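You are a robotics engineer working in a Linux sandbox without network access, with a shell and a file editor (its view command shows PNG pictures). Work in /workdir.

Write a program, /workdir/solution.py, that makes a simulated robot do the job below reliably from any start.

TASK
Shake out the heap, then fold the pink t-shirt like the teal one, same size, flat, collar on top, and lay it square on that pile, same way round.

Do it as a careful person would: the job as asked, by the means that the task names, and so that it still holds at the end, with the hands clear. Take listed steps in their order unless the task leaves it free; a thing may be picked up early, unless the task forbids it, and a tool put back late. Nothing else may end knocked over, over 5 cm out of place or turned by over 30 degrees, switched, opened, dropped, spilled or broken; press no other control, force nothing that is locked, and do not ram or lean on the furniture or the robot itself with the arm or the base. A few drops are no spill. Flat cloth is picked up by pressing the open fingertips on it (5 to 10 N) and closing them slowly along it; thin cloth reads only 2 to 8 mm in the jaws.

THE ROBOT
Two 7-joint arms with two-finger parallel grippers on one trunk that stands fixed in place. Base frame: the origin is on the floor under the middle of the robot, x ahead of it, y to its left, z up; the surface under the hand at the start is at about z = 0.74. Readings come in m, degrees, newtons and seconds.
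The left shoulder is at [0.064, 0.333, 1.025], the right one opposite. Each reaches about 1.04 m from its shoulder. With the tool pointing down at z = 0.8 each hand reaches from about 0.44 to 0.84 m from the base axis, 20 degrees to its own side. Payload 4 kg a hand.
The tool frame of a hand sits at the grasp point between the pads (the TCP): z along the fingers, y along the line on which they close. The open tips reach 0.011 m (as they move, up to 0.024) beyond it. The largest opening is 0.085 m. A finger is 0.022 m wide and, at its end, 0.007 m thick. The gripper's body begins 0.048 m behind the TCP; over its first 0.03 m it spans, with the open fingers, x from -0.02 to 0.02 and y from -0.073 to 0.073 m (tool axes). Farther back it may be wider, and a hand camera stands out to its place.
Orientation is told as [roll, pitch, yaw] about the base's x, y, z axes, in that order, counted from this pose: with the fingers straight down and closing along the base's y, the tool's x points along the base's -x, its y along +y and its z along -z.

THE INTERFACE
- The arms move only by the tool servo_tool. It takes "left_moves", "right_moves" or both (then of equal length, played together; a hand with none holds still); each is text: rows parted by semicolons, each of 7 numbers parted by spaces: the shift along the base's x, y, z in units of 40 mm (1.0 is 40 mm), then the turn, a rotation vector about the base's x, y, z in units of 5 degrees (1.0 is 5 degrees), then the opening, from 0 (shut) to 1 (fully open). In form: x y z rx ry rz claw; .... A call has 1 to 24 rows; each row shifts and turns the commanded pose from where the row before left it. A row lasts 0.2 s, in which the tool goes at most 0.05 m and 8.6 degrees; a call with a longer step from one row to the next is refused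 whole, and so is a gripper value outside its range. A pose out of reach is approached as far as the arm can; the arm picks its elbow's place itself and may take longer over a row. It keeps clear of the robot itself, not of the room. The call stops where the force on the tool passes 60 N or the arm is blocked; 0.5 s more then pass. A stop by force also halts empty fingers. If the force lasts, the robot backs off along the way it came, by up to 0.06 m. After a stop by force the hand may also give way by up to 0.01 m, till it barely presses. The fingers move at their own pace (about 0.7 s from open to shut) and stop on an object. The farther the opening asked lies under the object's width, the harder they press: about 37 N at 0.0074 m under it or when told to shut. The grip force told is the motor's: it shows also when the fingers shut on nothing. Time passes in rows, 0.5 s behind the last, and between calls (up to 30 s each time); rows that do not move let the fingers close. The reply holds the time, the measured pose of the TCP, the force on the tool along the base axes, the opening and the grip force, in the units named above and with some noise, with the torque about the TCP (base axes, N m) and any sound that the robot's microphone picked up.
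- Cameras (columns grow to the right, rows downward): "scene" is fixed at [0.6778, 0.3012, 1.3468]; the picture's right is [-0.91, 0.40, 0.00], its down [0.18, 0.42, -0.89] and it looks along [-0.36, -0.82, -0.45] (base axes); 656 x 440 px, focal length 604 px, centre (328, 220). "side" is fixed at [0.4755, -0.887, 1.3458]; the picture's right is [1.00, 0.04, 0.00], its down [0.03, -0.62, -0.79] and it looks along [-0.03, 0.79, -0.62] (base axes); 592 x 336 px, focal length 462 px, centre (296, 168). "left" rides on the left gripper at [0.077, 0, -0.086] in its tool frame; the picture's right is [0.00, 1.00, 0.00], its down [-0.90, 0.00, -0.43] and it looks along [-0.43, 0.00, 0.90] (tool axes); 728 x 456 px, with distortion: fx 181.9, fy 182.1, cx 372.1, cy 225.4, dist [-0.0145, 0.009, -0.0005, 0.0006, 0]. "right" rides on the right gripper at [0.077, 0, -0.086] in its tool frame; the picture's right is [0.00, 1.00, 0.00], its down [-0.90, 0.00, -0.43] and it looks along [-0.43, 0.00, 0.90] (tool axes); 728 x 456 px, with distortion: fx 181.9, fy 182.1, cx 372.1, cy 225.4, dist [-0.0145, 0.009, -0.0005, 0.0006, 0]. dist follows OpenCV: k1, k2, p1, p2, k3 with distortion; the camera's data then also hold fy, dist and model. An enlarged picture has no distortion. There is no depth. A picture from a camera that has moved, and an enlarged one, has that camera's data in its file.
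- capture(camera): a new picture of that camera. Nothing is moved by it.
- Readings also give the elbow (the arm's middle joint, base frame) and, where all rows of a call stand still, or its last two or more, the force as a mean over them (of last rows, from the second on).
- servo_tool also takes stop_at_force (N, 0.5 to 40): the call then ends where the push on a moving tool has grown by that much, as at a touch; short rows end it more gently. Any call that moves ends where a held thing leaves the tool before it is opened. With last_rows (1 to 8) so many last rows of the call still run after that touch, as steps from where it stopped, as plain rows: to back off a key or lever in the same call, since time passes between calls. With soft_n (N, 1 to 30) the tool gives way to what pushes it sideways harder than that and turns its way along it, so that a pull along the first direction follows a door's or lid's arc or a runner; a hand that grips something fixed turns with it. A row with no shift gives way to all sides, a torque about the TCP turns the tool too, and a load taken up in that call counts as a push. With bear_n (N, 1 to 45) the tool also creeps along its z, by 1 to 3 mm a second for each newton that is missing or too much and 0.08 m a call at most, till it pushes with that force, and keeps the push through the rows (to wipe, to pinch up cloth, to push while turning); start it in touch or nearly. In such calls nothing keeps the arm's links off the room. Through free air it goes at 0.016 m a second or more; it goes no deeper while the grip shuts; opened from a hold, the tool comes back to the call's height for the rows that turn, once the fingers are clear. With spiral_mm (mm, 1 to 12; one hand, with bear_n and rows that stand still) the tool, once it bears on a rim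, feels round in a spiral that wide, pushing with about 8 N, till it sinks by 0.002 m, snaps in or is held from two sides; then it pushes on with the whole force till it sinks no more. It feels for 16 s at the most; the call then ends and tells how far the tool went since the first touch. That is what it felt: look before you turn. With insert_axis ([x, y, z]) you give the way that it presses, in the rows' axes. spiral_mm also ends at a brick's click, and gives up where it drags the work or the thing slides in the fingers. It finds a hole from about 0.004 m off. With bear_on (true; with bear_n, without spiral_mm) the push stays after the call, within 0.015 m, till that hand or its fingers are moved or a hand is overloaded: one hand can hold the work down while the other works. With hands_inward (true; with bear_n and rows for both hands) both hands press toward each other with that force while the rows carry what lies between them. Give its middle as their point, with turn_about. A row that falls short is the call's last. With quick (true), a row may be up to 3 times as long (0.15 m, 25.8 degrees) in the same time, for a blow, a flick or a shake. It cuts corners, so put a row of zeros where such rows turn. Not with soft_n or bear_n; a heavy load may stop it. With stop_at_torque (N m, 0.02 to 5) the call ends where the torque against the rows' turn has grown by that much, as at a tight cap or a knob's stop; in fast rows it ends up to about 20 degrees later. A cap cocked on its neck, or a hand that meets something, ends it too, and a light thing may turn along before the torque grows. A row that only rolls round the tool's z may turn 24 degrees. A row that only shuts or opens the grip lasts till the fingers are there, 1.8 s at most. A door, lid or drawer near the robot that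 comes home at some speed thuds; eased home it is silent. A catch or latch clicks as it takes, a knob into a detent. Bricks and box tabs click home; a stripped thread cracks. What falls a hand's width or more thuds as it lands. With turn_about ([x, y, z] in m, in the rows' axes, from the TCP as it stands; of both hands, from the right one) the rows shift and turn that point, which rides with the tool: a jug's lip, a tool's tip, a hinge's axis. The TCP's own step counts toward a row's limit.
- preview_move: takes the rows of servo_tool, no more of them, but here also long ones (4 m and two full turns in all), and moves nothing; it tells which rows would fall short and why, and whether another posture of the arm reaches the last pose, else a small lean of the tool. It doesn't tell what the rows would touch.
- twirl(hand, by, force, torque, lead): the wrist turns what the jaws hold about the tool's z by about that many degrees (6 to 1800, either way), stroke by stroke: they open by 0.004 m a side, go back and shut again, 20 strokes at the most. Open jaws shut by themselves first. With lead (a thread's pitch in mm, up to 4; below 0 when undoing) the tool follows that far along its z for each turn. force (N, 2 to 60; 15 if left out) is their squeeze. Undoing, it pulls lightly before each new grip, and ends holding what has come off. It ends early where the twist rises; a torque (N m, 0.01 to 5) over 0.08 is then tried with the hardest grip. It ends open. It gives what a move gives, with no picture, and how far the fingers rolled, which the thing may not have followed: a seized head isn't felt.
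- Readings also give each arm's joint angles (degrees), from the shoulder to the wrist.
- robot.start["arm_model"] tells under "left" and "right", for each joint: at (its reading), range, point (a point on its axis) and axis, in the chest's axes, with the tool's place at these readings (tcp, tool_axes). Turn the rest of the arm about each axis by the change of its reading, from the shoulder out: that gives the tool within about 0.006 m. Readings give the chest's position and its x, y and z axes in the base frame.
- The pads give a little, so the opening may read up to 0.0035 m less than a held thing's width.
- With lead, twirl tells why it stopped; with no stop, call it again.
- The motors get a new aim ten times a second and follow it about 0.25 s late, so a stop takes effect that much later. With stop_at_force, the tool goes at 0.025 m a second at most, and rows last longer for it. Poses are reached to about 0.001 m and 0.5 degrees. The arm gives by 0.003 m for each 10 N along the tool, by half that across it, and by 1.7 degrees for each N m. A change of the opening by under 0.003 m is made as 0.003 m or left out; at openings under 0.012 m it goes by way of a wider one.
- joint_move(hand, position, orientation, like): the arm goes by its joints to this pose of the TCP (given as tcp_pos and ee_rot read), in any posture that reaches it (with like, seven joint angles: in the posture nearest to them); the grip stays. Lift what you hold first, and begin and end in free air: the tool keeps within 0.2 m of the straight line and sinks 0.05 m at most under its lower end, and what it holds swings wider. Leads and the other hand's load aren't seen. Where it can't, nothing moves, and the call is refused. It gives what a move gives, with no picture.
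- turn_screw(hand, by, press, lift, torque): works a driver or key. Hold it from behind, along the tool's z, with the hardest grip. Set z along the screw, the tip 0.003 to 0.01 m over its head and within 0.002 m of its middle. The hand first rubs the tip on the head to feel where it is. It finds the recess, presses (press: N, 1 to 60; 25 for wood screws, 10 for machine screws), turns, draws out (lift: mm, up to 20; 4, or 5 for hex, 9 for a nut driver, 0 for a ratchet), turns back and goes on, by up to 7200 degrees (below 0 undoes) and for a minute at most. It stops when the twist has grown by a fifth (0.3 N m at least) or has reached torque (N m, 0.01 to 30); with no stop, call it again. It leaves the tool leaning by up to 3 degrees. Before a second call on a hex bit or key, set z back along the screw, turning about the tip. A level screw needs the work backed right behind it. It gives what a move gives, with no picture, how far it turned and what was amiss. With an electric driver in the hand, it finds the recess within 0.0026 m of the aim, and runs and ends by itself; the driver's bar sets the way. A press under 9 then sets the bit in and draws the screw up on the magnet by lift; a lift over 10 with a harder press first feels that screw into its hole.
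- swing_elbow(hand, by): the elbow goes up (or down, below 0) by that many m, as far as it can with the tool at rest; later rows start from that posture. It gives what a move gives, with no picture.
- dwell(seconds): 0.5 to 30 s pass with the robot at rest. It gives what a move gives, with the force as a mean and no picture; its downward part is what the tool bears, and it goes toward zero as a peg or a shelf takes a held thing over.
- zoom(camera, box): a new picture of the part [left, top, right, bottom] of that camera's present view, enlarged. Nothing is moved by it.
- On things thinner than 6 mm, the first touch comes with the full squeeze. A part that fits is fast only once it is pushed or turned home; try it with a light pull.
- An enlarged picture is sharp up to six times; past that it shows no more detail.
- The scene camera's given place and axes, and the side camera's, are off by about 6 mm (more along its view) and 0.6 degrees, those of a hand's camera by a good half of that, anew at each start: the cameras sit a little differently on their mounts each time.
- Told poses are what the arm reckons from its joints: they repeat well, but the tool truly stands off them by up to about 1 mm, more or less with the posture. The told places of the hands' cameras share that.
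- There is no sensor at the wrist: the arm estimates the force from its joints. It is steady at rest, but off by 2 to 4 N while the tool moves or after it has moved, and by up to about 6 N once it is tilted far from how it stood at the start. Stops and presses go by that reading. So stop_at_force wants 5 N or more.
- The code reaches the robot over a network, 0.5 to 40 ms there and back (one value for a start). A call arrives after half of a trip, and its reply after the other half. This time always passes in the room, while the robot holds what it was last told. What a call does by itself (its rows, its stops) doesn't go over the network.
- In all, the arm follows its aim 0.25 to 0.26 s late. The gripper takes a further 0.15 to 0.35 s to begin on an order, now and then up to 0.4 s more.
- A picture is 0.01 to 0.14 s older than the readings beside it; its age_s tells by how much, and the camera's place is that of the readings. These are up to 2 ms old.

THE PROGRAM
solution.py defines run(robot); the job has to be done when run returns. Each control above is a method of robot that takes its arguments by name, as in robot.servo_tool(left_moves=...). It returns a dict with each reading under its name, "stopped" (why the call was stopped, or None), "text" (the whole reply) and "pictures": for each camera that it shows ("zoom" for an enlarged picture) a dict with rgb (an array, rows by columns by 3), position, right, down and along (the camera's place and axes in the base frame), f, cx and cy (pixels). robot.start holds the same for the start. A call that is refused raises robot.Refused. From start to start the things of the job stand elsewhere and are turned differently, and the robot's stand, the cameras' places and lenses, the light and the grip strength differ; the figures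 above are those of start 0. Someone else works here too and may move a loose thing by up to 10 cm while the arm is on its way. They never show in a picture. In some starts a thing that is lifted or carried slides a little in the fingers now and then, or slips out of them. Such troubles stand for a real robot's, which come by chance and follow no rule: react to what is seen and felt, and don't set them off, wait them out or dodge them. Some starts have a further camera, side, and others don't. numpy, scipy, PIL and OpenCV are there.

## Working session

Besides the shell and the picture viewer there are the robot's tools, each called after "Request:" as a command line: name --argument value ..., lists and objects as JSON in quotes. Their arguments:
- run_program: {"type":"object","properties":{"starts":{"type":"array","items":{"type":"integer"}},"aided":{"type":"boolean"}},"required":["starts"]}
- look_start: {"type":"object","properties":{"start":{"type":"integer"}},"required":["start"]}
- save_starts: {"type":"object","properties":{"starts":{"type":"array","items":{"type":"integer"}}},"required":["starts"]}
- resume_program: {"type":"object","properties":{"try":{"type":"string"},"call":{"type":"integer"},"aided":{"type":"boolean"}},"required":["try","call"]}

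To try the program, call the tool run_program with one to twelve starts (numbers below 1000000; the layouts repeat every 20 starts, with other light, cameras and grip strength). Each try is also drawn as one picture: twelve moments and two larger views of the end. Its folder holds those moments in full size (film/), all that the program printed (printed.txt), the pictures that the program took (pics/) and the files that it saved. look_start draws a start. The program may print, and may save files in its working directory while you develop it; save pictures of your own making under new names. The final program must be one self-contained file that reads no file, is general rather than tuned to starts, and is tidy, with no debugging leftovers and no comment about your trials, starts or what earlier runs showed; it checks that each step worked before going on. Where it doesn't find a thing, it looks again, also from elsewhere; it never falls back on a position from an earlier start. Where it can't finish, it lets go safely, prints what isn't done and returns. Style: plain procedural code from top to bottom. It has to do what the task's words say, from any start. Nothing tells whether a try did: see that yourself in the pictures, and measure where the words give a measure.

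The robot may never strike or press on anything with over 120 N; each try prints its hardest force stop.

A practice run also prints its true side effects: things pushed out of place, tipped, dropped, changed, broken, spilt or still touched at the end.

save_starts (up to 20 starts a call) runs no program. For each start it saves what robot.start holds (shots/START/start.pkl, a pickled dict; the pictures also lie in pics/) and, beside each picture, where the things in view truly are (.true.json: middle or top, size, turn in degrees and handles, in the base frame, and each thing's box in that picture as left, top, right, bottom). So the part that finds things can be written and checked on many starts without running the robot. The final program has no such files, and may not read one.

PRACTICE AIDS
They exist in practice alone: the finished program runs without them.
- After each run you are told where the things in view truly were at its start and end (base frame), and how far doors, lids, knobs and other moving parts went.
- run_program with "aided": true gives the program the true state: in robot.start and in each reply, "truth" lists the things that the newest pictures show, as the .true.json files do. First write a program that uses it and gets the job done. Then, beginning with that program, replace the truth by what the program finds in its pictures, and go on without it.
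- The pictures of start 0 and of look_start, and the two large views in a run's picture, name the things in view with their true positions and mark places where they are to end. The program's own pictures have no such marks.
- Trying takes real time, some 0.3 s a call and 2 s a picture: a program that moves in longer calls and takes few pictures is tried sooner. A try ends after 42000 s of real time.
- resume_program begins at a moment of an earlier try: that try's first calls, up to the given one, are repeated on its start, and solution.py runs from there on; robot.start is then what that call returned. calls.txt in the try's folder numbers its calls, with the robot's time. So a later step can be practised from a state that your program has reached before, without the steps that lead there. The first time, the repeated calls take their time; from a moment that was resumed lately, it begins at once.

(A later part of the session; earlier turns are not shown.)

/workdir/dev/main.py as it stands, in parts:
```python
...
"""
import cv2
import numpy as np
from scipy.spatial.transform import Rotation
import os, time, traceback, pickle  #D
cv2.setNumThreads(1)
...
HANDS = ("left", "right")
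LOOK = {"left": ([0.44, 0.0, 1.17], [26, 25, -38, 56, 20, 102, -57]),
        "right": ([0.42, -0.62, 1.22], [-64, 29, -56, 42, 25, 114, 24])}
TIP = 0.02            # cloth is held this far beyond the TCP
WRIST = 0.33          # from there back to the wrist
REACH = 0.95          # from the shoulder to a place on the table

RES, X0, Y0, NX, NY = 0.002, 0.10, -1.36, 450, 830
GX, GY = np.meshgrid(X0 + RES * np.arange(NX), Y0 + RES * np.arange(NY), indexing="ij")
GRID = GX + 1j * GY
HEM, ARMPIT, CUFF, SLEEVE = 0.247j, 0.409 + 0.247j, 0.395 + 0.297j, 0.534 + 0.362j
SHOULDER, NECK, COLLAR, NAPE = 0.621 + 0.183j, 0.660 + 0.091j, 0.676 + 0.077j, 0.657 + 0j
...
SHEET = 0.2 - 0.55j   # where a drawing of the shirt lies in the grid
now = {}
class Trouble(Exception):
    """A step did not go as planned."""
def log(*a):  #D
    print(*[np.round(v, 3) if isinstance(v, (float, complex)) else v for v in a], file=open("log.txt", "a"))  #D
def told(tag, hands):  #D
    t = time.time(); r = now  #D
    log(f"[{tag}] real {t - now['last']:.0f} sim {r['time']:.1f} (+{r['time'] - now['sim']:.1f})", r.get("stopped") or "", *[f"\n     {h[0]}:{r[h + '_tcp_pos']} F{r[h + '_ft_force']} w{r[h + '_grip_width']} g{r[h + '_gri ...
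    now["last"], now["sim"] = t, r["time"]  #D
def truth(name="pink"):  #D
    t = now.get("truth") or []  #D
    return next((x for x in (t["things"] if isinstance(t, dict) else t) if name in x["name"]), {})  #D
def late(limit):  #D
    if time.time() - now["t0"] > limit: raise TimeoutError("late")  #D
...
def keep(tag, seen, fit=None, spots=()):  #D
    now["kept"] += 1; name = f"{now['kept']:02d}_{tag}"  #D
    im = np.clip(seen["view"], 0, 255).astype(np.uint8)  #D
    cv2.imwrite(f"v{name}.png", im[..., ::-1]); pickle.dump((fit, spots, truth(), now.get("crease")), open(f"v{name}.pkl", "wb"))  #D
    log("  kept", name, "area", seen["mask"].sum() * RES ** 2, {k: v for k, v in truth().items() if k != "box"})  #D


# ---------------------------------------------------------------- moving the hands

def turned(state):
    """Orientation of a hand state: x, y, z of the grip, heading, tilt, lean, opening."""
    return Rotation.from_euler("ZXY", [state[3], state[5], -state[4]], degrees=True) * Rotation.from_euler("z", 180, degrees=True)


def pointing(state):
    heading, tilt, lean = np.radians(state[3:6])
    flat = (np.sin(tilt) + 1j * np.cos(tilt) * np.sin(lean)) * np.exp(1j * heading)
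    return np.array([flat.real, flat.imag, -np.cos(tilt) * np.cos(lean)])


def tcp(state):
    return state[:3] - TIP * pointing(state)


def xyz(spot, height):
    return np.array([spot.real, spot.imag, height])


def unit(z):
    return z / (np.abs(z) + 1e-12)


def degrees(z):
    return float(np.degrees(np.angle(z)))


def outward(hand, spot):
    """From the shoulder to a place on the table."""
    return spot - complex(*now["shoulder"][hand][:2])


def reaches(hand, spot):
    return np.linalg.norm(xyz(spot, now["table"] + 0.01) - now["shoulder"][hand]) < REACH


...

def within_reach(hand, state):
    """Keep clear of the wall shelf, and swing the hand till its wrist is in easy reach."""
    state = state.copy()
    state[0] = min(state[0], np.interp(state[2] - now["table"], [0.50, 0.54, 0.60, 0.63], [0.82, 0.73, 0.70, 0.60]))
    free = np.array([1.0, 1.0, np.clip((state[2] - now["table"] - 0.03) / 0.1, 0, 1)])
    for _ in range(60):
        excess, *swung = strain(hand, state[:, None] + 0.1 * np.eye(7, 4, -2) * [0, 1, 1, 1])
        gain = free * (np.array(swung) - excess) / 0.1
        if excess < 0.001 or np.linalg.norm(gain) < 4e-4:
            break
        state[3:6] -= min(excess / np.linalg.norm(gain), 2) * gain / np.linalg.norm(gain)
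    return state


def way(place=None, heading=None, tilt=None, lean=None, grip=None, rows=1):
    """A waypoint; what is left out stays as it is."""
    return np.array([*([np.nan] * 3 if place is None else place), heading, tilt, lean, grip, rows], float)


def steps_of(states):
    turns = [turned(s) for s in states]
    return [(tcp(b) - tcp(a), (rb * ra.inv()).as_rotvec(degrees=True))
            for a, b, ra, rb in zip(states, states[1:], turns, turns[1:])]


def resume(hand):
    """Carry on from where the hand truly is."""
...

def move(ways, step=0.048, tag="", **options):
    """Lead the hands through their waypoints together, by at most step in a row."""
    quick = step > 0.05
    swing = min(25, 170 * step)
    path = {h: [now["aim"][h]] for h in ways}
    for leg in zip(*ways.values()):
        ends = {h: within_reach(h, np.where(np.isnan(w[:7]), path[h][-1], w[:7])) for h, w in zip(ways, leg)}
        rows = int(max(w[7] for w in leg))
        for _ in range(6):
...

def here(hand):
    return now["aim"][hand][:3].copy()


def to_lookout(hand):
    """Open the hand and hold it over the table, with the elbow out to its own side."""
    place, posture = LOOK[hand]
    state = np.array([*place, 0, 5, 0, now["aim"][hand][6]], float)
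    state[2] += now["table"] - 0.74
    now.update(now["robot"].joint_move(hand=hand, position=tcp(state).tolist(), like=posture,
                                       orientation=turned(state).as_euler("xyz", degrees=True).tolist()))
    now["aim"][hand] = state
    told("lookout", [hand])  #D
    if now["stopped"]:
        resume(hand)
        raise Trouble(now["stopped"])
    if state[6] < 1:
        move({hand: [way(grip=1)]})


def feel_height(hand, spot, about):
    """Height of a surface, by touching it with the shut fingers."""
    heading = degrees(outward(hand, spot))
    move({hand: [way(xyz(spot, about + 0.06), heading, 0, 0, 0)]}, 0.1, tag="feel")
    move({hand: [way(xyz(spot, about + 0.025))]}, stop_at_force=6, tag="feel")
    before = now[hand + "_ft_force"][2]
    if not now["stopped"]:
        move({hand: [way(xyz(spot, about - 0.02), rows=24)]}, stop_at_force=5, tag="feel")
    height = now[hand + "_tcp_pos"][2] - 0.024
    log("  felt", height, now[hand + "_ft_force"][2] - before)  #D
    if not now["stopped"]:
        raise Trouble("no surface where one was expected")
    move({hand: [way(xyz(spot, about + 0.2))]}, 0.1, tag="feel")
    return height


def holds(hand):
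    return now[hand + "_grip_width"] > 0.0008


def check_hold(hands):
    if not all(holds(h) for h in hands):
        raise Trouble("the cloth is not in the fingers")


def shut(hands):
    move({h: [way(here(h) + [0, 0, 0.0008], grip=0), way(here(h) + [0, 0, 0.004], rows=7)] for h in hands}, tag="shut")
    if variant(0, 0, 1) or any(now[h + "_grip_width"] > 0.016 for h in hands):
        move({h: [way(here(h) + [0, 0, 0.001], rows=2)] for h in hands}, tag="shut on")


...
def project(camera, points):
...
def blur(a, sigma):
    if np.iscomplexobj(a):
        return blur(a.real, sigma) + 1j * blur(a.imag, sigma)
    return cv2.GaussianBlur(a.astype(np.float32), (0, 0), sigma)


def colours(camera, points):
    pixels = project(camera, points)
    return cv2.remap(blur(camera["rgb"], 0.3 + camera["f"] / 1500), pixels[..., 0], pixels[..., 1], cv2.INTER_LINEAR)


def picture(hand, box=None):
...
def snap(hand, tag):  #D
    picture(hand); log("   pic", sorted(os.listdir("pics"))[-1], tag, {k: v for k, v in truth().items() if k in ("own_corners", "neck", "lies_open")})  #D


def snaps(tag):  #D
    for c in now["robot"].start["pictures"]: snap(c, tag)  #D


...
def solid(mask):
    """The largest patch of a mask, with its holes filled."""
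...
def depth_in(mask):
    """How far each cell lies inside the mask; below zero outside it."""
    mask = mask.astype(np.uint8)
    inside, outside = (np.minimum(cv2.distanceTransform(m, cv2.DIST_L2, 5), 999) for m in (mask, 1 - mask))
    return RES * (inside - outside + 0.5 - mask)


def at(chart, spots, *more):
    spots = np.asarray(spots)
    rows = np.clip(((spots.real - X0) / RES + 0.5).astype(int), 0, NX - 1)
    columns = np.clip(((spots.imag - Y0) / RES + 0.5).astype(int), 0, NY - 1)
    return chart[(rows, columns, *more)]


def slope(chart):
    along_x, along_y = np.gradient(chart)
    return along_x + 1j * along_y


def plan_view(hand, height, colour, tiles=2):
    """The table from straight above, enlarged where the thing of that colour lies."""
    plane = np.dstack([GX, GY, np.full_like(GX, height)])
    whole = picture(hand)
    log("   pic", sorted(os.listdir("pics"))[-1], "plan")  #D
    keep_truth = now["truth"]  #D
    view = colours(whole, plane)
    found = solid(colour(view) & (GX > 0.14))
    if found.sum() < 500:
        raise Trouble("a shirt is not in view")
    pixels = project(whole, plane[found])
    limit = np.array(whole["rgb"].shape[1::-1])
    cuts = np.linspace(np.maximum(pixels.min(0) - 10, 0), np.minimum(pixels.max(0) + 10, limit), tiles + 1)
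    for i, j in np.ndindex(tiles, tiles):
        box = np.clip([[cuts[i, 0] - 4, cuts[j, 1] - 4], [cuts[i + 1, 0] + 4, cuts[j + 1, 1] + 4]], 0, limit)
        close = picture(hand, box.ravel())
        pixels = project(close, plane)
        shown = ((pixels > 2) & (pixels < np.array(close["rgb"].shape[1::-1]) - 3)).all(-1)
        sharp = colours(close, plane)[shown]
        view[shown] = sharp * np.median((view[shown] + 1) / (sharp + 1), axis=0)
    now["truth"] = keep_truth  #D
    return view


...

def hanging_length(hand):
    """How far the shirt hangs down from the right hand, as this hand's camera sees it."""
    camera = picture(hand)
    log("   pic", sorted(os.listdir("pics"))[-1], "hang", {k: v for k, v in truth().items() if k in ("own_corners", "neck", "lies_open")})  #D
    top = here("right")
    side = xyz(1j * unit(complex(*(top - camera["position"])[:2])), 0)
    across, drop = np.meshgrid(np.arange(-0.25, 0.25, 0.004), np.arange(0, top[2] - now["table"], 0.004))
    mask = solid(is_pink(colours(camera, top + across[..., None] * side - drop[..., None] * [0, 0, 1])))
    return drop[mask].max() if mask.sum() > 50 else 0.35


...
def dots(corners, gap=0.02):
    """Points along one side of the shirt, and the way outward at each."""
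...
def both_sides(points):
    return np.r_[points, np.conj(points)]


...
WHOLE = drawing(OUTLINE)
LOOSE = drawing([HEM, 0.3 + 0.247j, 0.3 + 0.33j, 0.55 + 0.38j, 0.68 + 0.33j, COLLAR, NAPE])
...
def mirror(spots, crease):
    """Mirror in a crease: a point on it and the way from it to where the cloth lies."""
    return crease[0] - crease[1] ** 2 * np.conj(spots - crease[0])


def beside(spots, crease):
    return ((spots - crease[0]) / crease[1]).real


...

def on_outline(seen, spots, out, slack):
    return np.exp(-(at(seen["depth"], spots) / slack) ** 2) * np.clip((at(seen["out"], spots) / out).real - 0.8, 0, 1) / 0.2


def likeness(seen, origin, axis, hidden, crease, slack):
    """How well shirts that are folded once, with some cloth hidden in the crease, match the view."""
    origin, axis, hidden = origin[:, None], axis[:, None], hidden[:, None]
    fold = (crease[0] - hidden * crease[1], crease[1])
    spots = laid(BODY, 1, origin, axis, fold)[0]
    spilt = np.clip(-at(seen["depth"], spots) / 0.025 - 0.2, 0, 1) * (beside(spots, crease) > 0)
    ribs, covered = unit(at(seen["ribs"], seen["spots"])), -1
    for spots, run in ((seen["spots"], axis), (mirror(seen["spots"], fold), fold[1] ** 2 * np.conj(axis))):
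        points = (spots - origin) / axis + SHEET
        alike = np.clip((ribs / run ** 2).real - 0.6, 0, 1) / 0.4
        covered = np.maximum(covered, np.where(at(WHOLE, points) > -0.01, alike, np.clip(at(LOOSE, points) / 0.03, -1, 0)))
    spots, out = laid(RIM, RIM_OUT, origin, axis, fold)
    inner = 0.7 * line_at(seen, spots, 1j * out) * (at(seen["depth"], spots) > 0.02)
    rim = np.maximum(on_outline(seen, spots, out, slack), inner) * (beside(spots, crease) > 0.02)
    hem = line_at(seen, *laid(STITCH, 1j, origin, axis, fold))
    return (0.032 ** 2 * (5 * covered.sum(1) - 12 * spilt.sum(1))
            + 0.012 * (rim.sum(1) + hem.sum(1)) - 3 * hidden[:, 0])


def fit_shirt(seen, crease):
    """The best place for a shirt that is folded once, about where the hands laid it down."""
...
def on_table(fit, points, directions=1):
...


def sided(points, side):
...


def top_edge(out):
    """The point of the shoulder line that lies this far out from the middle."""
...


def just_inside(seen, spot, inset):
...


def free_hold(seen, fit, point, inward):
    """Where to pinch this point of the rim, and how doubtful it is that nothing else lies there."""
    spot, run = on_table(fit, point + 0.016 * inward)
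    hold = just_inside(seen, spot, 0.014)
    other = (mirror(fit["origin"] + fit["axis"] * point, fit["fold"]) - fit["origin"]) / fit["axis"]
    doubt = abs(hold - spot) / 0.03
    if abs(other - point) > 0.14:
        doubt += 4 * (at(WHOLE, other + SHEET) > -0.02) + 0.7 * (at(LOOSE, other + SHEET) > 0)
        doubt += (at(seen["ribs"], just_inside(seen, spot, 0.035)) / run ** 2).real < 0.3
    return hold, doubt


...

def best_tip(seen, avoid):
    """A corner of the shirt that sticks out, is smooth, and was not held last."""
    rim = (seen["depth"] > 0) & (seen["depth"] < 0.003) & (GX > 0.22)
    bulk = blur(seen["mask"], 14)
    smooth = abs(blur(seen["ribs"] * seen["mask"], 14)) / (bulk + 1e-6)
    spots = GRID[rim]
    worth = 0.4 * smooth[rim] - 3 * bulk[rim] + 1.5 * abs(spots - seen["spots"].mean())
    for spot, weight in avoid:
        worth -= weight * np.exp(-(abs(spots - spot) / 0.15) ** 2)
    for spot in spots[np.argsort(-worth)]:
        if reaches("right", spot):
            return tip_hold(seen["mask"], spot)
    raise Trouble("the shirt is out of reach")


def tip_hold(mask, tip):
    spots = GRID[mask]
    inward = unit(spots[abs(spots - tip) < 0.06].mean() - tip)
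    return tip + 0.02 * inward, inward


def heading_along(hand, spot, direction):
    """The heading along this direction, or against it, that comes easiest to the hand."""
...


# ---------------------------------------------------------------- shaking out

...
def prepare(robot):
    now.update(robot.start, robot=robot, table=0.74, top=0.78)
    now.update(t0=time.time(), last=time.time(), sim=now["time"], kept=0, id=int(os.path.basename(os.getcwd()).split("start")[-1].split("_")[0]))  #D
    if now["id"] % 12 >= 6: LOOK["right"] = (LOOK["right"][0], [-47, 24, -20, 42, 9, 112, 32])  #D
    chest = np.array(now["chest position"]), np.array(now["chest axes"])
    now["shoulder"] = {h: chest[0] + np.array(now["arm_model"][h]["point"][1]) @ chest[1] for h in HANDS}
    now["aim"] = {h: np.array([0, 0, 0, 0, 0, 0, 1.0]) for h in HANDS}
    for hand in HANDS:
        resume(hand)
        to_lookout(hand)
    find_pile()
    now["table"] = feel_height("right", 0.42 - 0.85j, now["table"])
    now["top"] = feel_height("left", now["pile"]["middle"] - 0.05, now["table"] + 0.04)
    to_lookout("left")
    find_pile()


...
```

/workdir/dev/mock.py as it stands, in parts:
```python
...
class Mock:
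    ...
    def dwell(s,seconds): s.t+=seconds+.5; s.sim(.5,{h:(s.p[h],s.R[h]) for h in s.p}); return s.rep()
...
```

View /workdir/view/a.png

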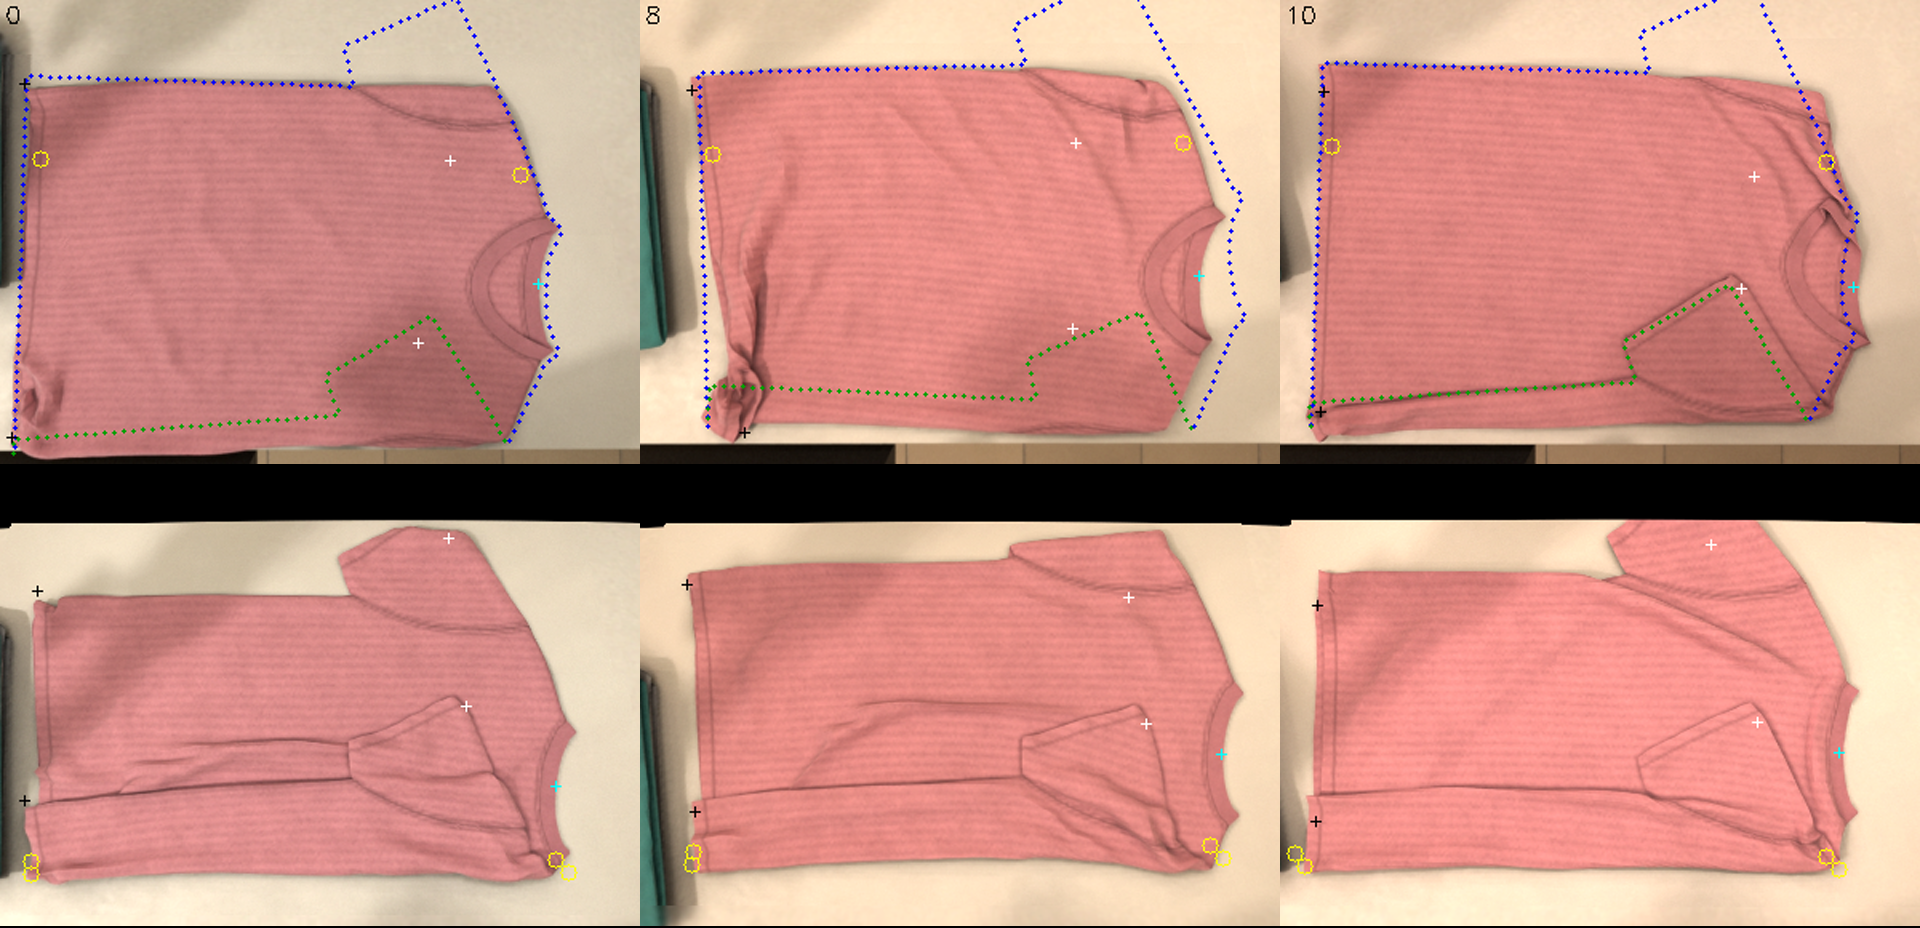

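```bash
cd /workdir; cat > /tmp/edit.py <<'E'
import re
s=open('dev/main_r1.py').read()
def sub(a,b,new):
    """replace from the line starting with a up to (not including) the one starting with b"""
    global s
    i=s.index('\n'+a)+1; j=s.index('\n'+b,i)+1 if b else len(s)
    s=s[:i]+new.strip('\n')+'\n\n\n'+s[j:]
def rep(a,b):
    global s
    assert s.count(a)==1,(a,s.count(a)); s=s.replace(a,b)

rep('import cv2\nimport numpy','import time\n\nimport cv2\nimport numpy')
rep('import os, time, traceback','import os, traceback')
rep('[-64, 29, -56, 42, 25, 114, 24]','[-47, 24, -20, 42, 9, 112, 32]')
sub('def reaches','def within_reach','''
def farthest_x(hand, y, height, reach):
    """How far ahead a hand gets at this y and this height over the table."""
    _, aside, up = [0, y, now["table"] + height] - now["shoulder"][hand]
    return now["shoulder"][hand][0] + np.sqrt(max(reach ** 2 - aside ** 2 - up ** 2, 0))


def on_pile(spots):
    """How far places lie inside the pile's rectangle; below zero outside it."""
    pile = now["pile"]
    local = (spots - pile["middle"]) / pile["axis"]
    return np.minimum(pile["length"] / 2 - abs(local.real), pile["width"] / 2 - abs(local.imag))


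def reaches(hand, spot):
    """Whether the hand can pinch cloth at this place of the table."""
    return 0.215 < spot.real < farthest_x(hand, spot.imag, 0.01, REACH) and on_pile(spot) < -0.03


def strain(hand, states):
    """How far the wrist is outside its easy reach, or too near the other shoulder."""
    wrists = states[:3].T - WRIST * pointing(states).T
    span = {h: np.linalg.norm(wrists - now["shoulder"][h], axis=-1) for h in HANDS}
    other = span[HANDS[hand == "left"]]
    return abs(span[hand] - np.clip(span[hand], 0.39, 0.70)) + np.maximum(0.23 - other, 0)
''')
sub('def move(','def here','''
def control(name, **arguments):
    """Use one of the robot's controls and note its readings."""
    robot = now["robot"]
    try:
        now.update(getattr(robot, name)(**arguments))
    except robot.Refused as refusal:
        log("REFUSED", name, refusal)  #D
        now.update(robot.dwell(seconds=0.5))
        for hand in HANDS:
            resume(hand)
        raise Trouble(str(refusal))


def plan(ways, step):
    """The states that the hands pass together, by at most step from one to the next."""
    swing = min(25, 170 * step)
    path = {h: [now["aim"][h]] for h in ways}
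    for leg in zip(*ways.values()):
        ends = {h: within_reach(h, np.where(np.isnan(w[:7]), path[h][-1], w[:7])) for h, w in zip(ways, leg)}
        rows = int(max(w[7] for w in leg))
        for _ in range(6):
            part = {h: [within_reach(h, s) for s in np.linspace(path[h][-1], ends[h], rows + 1)[1:]] for h in ways}
            worst = max(max(np.linalg.norm(shift) / step, np.linalg.norm(turn) / swing)
                        for h in ways for shift, turn in steps_of(path[h][-1:] + part[h]))
            if worst <= 1:
                break
            rows = int(np.ceil(rows * worst))
        for h in ways:
            path[h] += part[h]
    return path


def move(ways, step=0.048, tag="", **options):
    """Lead the hands through their waypoints, in calls that are kept short."""
    path = plan(ways, step)
    count = len(next(iter(path.values()))) - 1
    for rows in np.array_split(np.arange(count), np.ceil(count / 13)):
        moves = {}
        for h in ways:
            part = path[h][rows[0]:rows[-1] + 2]
            moves[h + "_moves"] = ";".join(" ".join(f"{v:.4f}" for v in [*shift / 0.04, *turn / 5, s[6]])
                                           for (shift, turn), s in zip(steps_of(part), part[1:]))
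            now["aim"][h] = part[-1].copy()
        control("servo_tool", **moves, **options, **({"quick": True} if step > 0.05 else {}))
        told(f"{tag} {len(part) - 1}r", ways)  #D
        miss = max(np.linalg.norm(tcp(now["aim"][h]) - now[h + "_tcp_pos"]) for h in ways)
        if miss > 0.012: log("     SHORT", miss, [l for l in now["text"].split("\\n") if not l.startswith(("left_", "right_", "chest", "time", "left joint", "right joint", "truth"))][:4])  #D
        if now["stopped"] or miss > 0.012:
            for h in ways:
                resume(h)
        if now["stopped"] and "stop_at_force" in options:
            return
        if now["stopped"] or miss > 0.04:
            raise Trouble(now["stopped"] or "a hand fell short")
''')
sub('def to_lookout','def holds','''
def to_lookout(hand):
    """Open the hand and hold it over the table, with the elbow out to its own side."""
    place, posture = LOOK[hand]
    state = np.array([*place, 0, 5, 0, now["aim"][hand][6]], float)
    state[2] += now["table"] - 0.74
    if not np.allclose(state, now["aim"][hand]):
        control("joint_move", hand=hand, position=tcp(state).tolist(), like=posture,
                orientation=turned(state).as_euler("xyz", degrees=True).tolist())
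        now["aim"][hand] = state
        told("lookout", [hand])  #D
        if now["stopped"]:
            resume(hand)
            raise Trouble(now["stopped"])
    if state[6] < 1:
        move({hand: [way(grip=1)]})


def to_lookouts():
    """Both hands; first the one that is farther from its own side."""
    for hand in HANDS[::-1] if here("right")[1] > -0.3 else HANDS:
        to_lookout(hand)


def feel_height(hand, spot, about):
    """Height of a surface, by touching it with the shut fingers."""
    move({hand: [way(xyz(spot, about + 0.06), degrees(outward(hand, spot)), 0, 0, 0)]}, 0.1, tag="feel")
    move({hand: [way(xyz(spot, about + 0.025))]}, stop_at_force=6, tag="feel")
    if not now["stopped"]:
        move({hand: [way(xyz(spot, about - 0.02), rows=24)]}, stop_at_force=5, tag="feel")
    height, touched = now[hand + "_tcp_pos"][2] - 0.024, now["stopped"]
    log("  felt", height)  #D
    move({hand: [way(xyz(spot, about + 0.2))]}, 0.1, tag="feel")
    if not touched:
        raise Trouble("no surface where one was expected")
    return height
''')
sub('def shut(','# ------','''
def pressing(hand, spot, heading, opening, surface):
    """The state in which the open fingertips press lightly on a surface."""
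    length = np.interp(opening, [0, 0.25, 0.5, 0.75, 1], [0.024, 0.0239, 0.0222, 0.0179, 0.0107]) - TIP
    state = within_reach(hand, np.array([*xyz(spot, surface + 0.01), heading, 0, 0, opening]))
    tilt = np.radians(state[4])
    ahead = 0.011 * np.cos(tilt) * np.clip(state[4] / 20, -1, 1) - length * np.sin(tilt)
    state[:3] = xyz(spot + ahead * np.exp(1j * np.radians(state[3])),
                    surface + length * np.cos(tilt) + 0.011 * abs(np.sin(tilt)) - 0.002)
    return state


def pinch(targets, opening=0.55, surface=None, over=0.05):
    """Pinch the cloth, and again farther in where the fingers stay empty.

    A target is a place, a heading and the way inward. Returns the places that are held.
    """
    surface = now["table"] if surface is None else surface
    spots, empty = {}, list(targets)
    for deeper in (0, 0.008, 0.018):
        spots.update({h: targets[h][0] + deeper * targets[h][2] for h in empty})
        down = {h: pressing(h, spots[h], targets[h][1], opening, surface) for h in empty}
        above = {h: way(s[:3] + [0, 0, 0.028], *s[3:]) for h, s in down.items()}
        if deeper:
            log("  again", empty)  #D
            move({h: [way(here(h) + [0, 0, 0.028]), way(grip=opening), above[h]] for h in empty}, tag="over")
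        else:
            move({h: [way(s[:3] + [0, 0, over + 0.05], *s[3:]), above[h]] for h, s in down.items()}, 0.12, tag="over")
        move({h: [way(s[:3], *s[3:], rows=2)] for h, s in down.items()}, stop_at_force=25, tag="down")
        for _ in range(3):
            move({h: [way(here(h) + [0, 0, 0.001], grip=0)] for h in empty}, tag="shut")
            if all(now[h + "_grip_width"] < 0.016 for h in empty):
                break
        empty = [h for h in targets if not holds(h)]
        if not empty:
            return spots
    raise Trouble("the fingers got no cloth")


def let_go(away, opening=0.5):
    """Open the fingers, then draw each hand off the way that away gives for it."""
    move({h: [way(grip=opening), way(here(h) + xyz(0.004 * d, 0.003)), way(here(h) + xyz(0.02 * d, 0.03), rows=2),
              way(here(h) + xyz(0.03 * d, 0.17))] for h, d in away.items()}, 0.08, tag="let go")
''')
sub('def plan_view','def hanging_length','''
def plane(height):
    return np.dstack([GX, GY, np.full_like(GX, height)])


def patch(view, colour):
    return solid(colour(view) & (GX > 0.14))


def glance(hand, height, colour):
    """Where the thing of that colour lies, from a single picture."""
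    camera = picture(hand)
    log("   pic", sorted(os.listdir("pics"))[-1], "glance", {k: v for k, v in truth().items() if k in ("own_corners", "neck", "lies_open")})  #D
    now["glance"] = colours(camera, plane(height))  #D
    return patch(colours(camera, plane(height)), colour)


def plan_view(hand, height, colour, tiles=2):
    """The table from straight above, enlarged where the thing of that colour lies."""
    points = plane(height)
    for hand in (hand, HANDS[hand == "left"]):
        whole = picture(hand)
        view = colours(whole, points)
        found = patch(view, colour)
        if found.sum() > 500:
            break
    else:
        raise Trouble("a shirt is in view of neither hand")
    log("   pic", sorted(os.listdir("pics"))[-1], "plan")  #D
    keep_truth = now["truth"]  #D
    pixels = project(whole, points[found])
    limit = np.array(whole["rgb"].shape[1::-1])
    cuts = np.linspace(np.maximum(pixels.min(0) - 10, 0), np.minimum(pixels.max(0) + 10, limit), tiles + 1)
    for i, j in np.ndindex(tiles, tiles):
        box = np.clip([[cuts[i, 0] - 4, cuts[j, 1] - 4], [cuts[i + 1, 0] + 4, cuts[j + 1, 1] + 4]], 0, limit)
        close = picture(hand, box.ravel())
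        pixels = project(close, points)
        shown = ((pixels > 2) & (pixels < np.array(close["rgb"].shape[1::-1]) - 3)).all(-1)
        sharp = colours(close, points)[shown]
        view[shown] = sharp * np.median((view[shown] + 1) / (sharp + 1), axis=0)
    now["truth"] = keep_truth  #D
    return view


def outline(mask):
    depth = depth_in(mask)
    return {"mask": mask, "depth": depth, "out": -unit(slope(blur(depth, 3)))}


def rim_of(seen):
    """Points along an outline, and the way outward at each."""
    rims = cv2.findContours(seen["mask"].astype(np.uint8), cv2.RETR_EXTERNAL, cv2.CHAIN_APPROX_NONE)[0]
    columns, rows = max(rims, key=len)[::3, 0].T
    return GRID[rows, columns], seen["out"][rows, columns]


def on_outline(seen, spots, out, slack):
    return np.exp(-(at(seen["depth"], spots) / slack) ** 2) * np.clip((at(seen["out"], spots) / out).real - 0.8, 0, 1) / 0.2


def match(seen, points, out, reach):
    """Lay a stretch of rim on the outline, within reach of where it is.

    Returns the share of it that then lies there, and the shift and turn: place = shift + turn * point.
    """
    centre, span = points.mean(), np.arange(-4, 5)
    place, turn = centre, 1
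    for step in reach / np.array([4, 12, 36]):
        places = (place + step * (span[:, None] + 1j * span)).reshape(-1, 1, 1)
        turns = turn * np.exp(2j * step * span)[:, None]
        shares = on_outline(seen, places + turns * (points - centre), turns * out, max(step, 0.006)).mean(-1)
        i, j = np.unravel_index((shares - 0.3 * abs(places[..., 0] - centre)).argmax(), shares.shape)
        place, turn = places[i, 0, 0], turns[j, 0]
    return shares[i, j], place - turn * centre, turn


def read(view, mask):
    """A shirt's outline, the run of its knitted ribs, and its seams and edges."""
    seen = outline(mask)
    inner = seen["depth"] > 0.005
    light = np.log(view.sum(2) + 10)
    fine = (blur(light, 0.8) - blur(light * inner, 3) / (blur(inner, 3) + 1e-6)) * inner
    across = slope(np.clip(fine, -0.02, 0.02)) ** 2 * inner
    ribs = -blur(across, 6) / (blur(abs(across), 6) + 1e-9)
    rise = slope(blur(light, 0.9))
    bend_x, bend_y = slope(rise.real), slope(rise.imag)
    ridge = bend_x.real - bend_y.imag + 2j * bend_x.imag
    dark = (bend_x.real + bend_y.imag + abs(ridge)) / 2 * (seen["depth"] > 0.006)
    crossing = np.clip((dark - 0.008) / 0.010, 0, 1) * ((unit(ridge) * unit(blur(ribs, 14)).conj()).real > 0.3)
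    lines = []
    for run in np.exp(2j * np.pi * np.arange(12) / 12):
        line = np.maximum(dark > 0.025, crossing) * ((-unit(ridge) / run).real > 0.7)
        lines.append(blur(cv2.dilate(np.clip(2 * blur(line, 1.5), 0, 1), np.ones((7, 7))), 3))
    seen["view"] = view  #D
    return dict(seen, ribs=ribs, dark=dark, ridge=unit(ridge), lines=np.dstack(lines), spots=GRID[::16, ::16][mask[::16, ::16]])


def look_at_shirt(flat=True):
    """The shirt on the table. Of a heap, only what both hands see at the same place counts."""
    to_lookouts()
    follow_pile(0.006)
    view = plan_view("right", now["table"] + 0.005, is_pink, 2 if flat else 1)
    mask = patch(view, is_pink)
    if not flat:
        both = solid(mask & glance("left", now["table"] + 0.005, is_pink))
        mask = both if both.sum() > mask.sum() / 3 else mask
    return read(view, mask)


def rectangle(mask):
    """Middle, direction of the long side, length and width of a patch."""
    spots = GRID[mask]
    corners = cv2.boxPoints(cv2.minAreaRect(np.c_[spots.real, spots.imag].astype(np.float32))) @ [1, 1j]
    short, long = sorted(np.diff(corners)[:2], key=abs)
    return corners.mean(), unit(long), abs(long), abs(short)


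def find_pile():
    """Note the teal shirt's place, size and outline. Its axis points to the collar, the narrow end."""
    view = plan_view("left", now["top"] - 0.016, is_teal, 1)
    seen = outline(patch(view, is_teal))
    middle, axis, length, width = rectangle(seen["mask"])
    along = ((GRID[seen["mask"]] - middle) / axis).real
    axis *= -np.sign(along[abs(along) > length / 2 - 0.02].sum())
    points, out = rim_of(seen)
    now["pile"] = {"middle": middle, "axis": axis, "length": length, "width": width,
                   "rim": (points - middle) / axis, "out": out / axis}
    keep("pile", dict(seen, view=view)); log("  pile", middle, degrees(axis), length, width, truth("teal"))  #D


def follow_pile(least):
    """Note it if the pile is seen to have moved by more than least."""
    pile = now["pile"]
    seen = outline(glance("left", now["top"] - 0.016, is_teal))
    share, shift, turn = match(seen, pile["middle"] + pile["axis"] * pile["rim"], pile["axis"] * pile["out"], 0.12)
    middle = shift + turn * pile["middle"]
    log("  follow pile", share, middle - pile["middle"], degrees(turn), truth("teal").get("centre"), truth("teal").get("yaw"))  #D
    if share > 0.45 and abs(middle - pile["middle"]) + 0.15 * abs(turn - 1) > least:
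        pile.update(middle=middle, axis=turn * pile["axis"])


def free_y(up_to=1.0):
    """The y at which the free table ends beside the pile, for places with x up to that."""
    rim = now["pile"]["middle"] + now["pile"]["axis"] * now["pile"]["rim"]
    return float(np.clip(rim.imag[rim.real < up_to].min(initial=0) - 0.03, -0.34, -0.20))
''')
rep('''def on_outline(seen, spots, out, slack):
    return np.exp(-(at(seen["depth"], spots) / slack) ** 2) * np.clip((at(seen["out"], spots) / out).real - 0.8, 0, 1) / 0.2


def likeness''','def likeness')
sub('def free_hold','def best_tip','''
def free_hold(seen, fit, hand, point, inward):
    """Where a hand pinches this point of the rim, and how doubtful it is that nothing else lies there."""
    spot, run = on_table(fit, point + 0.016 * inward)
    holds_ = just_inside(seen, spot, 0.014) - unit(outward(hand, spot)) * np.arange(0, 0.035, 0.005)
    hold = next((s for s in holds_ if reaches(hand, s) and at(seen["depth"], s) > 0.008), None)
    if hold is None:
        return spot, 9
    other = (mirror(fit["origin"] + fit["axis"] * point, fit["fold"]) - fit["origin"]) / fit["axis"]
    if abs(other - point) < 0.14:
        return hold, 0.5 + abs(hold - spot) / 0.06
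    return hold, (abs(hold - spot) / 0.03 + 4 * (at(WHOLE, other + SHEET) > -0.02) + 0.7 * (at(LOOSE, other + SHEET) > 0)
                  + ((at(seen["ribs"], just_inside(seen, spot, 0.035)) / run ** 2).real < 0.3))


def rim_holds(seen, fit, hand, side, choices):
    """For choices of rim point, way inward and drawback: the doubt, the place and the point that is held."""
    found = []
    for point, inward, drawback in choices:
        point, inward = sided(point, side), sided(inward, side)
        spot, doubt = free_hold(seen, fit, hand, point, inward)
        found.append((doubt + drawback, spot, point + 0.016 * inward))
    return found


def hem_holds(seen, fit, side):
    return rim_holds(seen, fit, "left", side, [(HEM, 1 - 1j, 0), (0.19j, 1, 0.4), (0.14j, 1, 0.8)])


def shoulder_holds(seen, fit, side):
    choices = [(top_edge(out), -1, drawback) for out, drawback in ((0.185, 0), (0.14, 0.3), (0.24, 0.3), (0.30, 0.6))]
    return rim_holds(seen, fit, "right", side, choices + [(SLEEVE, -0.6 - 1.2j, 0.7)])


def side_holds(seen, fit):
    """The best two places to lift the shirt by one side: the hem in the left hand, the shoulder in the right."""
    best, least = None, 3.4
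    for side in (1, -1):
        for hem in hem_holds(seen, fit, side):
            for top in shoulder_holds(seen, fit, side):
                if hem[0] + top[0] < least and (hem[1] - top[1]).imag > 0.22:
                    best, least = (hem[1:], top[1:]), hem[0] + top[0]
    log("  side holds", least, best)  #D
    return best


def open_side(fit):
    return 1 if (1j * fit["axis"] / fit["fold"][1]).real > 0 else -1


def find_collar(seen, origin, axis):
    """The share of the collar's rim that shows near where it is guessed, and the shirt's place as that tells it."""
    points, out = map(both_sides, dots([top_edge(0.125), NECK, COLLAR, 0.66 + 0.04j, NAPE], 0.006))
    share, shift, turn = match(seen, origin + axis * points, axis * out, 0.045)
    return share, shift + turn * origin, turn * axis


def neckline(seen, origin, axis):
    """How plainly the deep seam of a front neckline shows on a shirt that lies so, from 0 to 1."""
    across = np.arange(-0.03, 0.031, 0.004)
    points = NAPE - np.arange(0.046, 0.105, RES)[:, None] + 8 * across ** 2 + 1j * across
    spots = origin + axis * points
    seam = np.clip(at(seen["dark"], spots) / 0.012, 0, 1) * ((at(seen["ridge"], spots) / axis ** 2).real > 0.3)
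    return float(cv2.dilate(seam, np.ones((5, 1))).mean(1).max())


def fold_holds(seen, fit):
    """The ends of the first fold's line, if the shirt lies flat and front up with its collar to the right."""
    side, half = open_side(fit), now["pile"]["width"] / 2
    share, origin, axis = find_collar(seen, fit["origin"], fit["axis"])
    points, out = dots([-0.05j, HEM], 0.01)
    hem = on_outline(seen, *on_table(fit, sided(points, side), sided(out, side)), 0.02).mean()
    front = neckline(seen, origin, axis)
    log("  flat: collar", share, "hem", hem, "front", front, "score", fit["score"])  #D
    if fit["score"] < 1.5 or share < 0.45 or hem < 0.55 or front < 0.55 or fit["axis"].imag > -0.8:
        return None
    pair = []
    for hand, origin, axis, point, inward in (("left", fit["origin"], fit["axis"], 1j * (half + 0.012), 1),
                                              ("right", origin, axis, top_edge(half + 0.006), -1)):
        point = sided(point, side)
        line = origin + axis * (point + inward * np.arange(-0.03, 0.03, 0.001))
        inside = at(seen["depth"], line) > 0
        spot = line[inside.argmax()] + 0.014 * inward * axis
        if inside[0] or not inside[-6] or not reaches(hand, spot):
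            log("  no fold hold", hand, spot, inside[0], inside[-6])  #D
            return None
        pair.append((spot, point + 0.014 * inward))
    return pair
''')
sub('def best_tip','def tip_hold','''
def best_tip(seen, avoid):
    """A corner of the shirt that sticks out, is smooth, and was not held last."""
    spots = rim_of(seen)[0]
    bulk = blur(seen["mask"], 14)
    smooth = abs(blur(seen["ribs"] * seen["mask"], 14)) / (bulk + 1e-6)
    worth = at(0.4 * smooth - 3 * bulk, spots) + 1.5 * abs(spots - seen["spots"].mean())
    for spot, weight in avoid:
        worth -= weight * np.exp(-(abs(spots - spot) / 0.15) ** 2)
    for tip in spots[np.argsort(-worth)]:
        spot, inward = tip_hold(seen["mask"], tip)
        if reaches("right", spot):
            return spot, inward
    raise Trouble("the shirt is out of reach")
''')
s=s[:s.index('# ---------------------------------------------------------------- shaking out')]+open('/tmp/tail.py').read()
open('dev/main.py','w').write(s)
E
cat > /tmp/tail.py <<'E'
# ---------------------------------------------------------------- shaking out

def aloft(hand, spot, height, tilt=None):
    return way(xyz(spot, now["table"] + height), degrees(outward(hand, spot)), tilt, 0)


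def hang_up(spot, inward, surface=None):
    """Pinch the shirt there with the right hand, lift it, shake it, and tell how long it hangs."""
    watch = {"left": [way([0.52, -0.04, now["table"] + 0.44], -62, 75)]}
    high, height = 0.54 - 0.52j, 0.86
    if surface is None:
        move(watch, 0.12, tag="watch")
        pinch({"right": (spot, heading_along("right", spot, inward), inward)}, over=0.1)
        move({"right": [aloft("right", (spot + high) / 2, 0.3), aloft("right", high, height, 55)]}, 0.135, tag="hang")
    else:
        move({"left": [way([0.3, 0.5, now["table"] + 0.44])]}, 0.12, tag="aside")
        pinch({"right": (spot, heading_along("right", spot, inward), inward)}, surface=surface, over=0.1)
        move({"right": [aloft("right", spot - 0.05j, 0.3), aloft("right", (spot + high) / 2, 0.55, 40)]}, 0.1, tag="off")
        move({"right": [aloft("right", high, height, 55)]}, 0.135, tag="hang")
        to_lookout("left")
        move(watch, 0.12, tag="watch")
    swing = 0.06 * unit(outward("right", high))
    move({"right": [aloft("right", high - swing + k * swing, height - 0.04 * abs(k - 1)) for k in (-1, 1, -1, 1, 1)]}, 0.145, tag="shake")
    check_hold(["right"])
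    return hanging_length("left")


def lay_bundle(length):
    """Lay the hanging shirt down in a row, and tell where it was held."""
    start = 0.5 + 1j * (free_y() - 0.14)
    end = start - 1j * length
    move({"right": [aloft("right", start, length + 0.01, 30)]}, 0.12, tag="bundle")
    move({"right": [aloft("right", end, 0.06, 10)]}, 0.12, tag="bundle")
    let_go({"right": -1j}, 0.9)
    return end


def stretch(span, longest):
    """Part the hands till the cloth between them is just taut."""
    while True:
        along = (here("left") - here("right")) / span
        pull = (np.array(now["right_ft_force"]) - now["left_ft_force"]) @ along / 2
        log("  span", span, "pull", pull)  #D
        if pull > 2.8 or span + 0.01 > longest:
            return span - np.clip((pull - 3) * 0.008, 0, 0.04)
        more = min(0.03, longest - span)
        move({"right": [way(here("right") - more * along)]}, tag="stretch")
        span += more


def abreast(x, y, span, height, heading, tilt):
    """Waypoints for both hands, the left one at x, y and the right one span to the right of it."""
    return [way([x, y, now["table"] + height], heading, tilt, 0), way([x, y - span, now["table"] + height], heading, tilt / 2, 0)]


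def together(*pairs):
    return dict(zip(HANDS, zip(*pairs)))


def spread_by_ends(length):
    """Take the lowest corner with the left hand, stretch the shirt and lay it away from the robot."""
    y = free_y() - 0.02
    foot = 0.46 + 1j * (y - 0.09)
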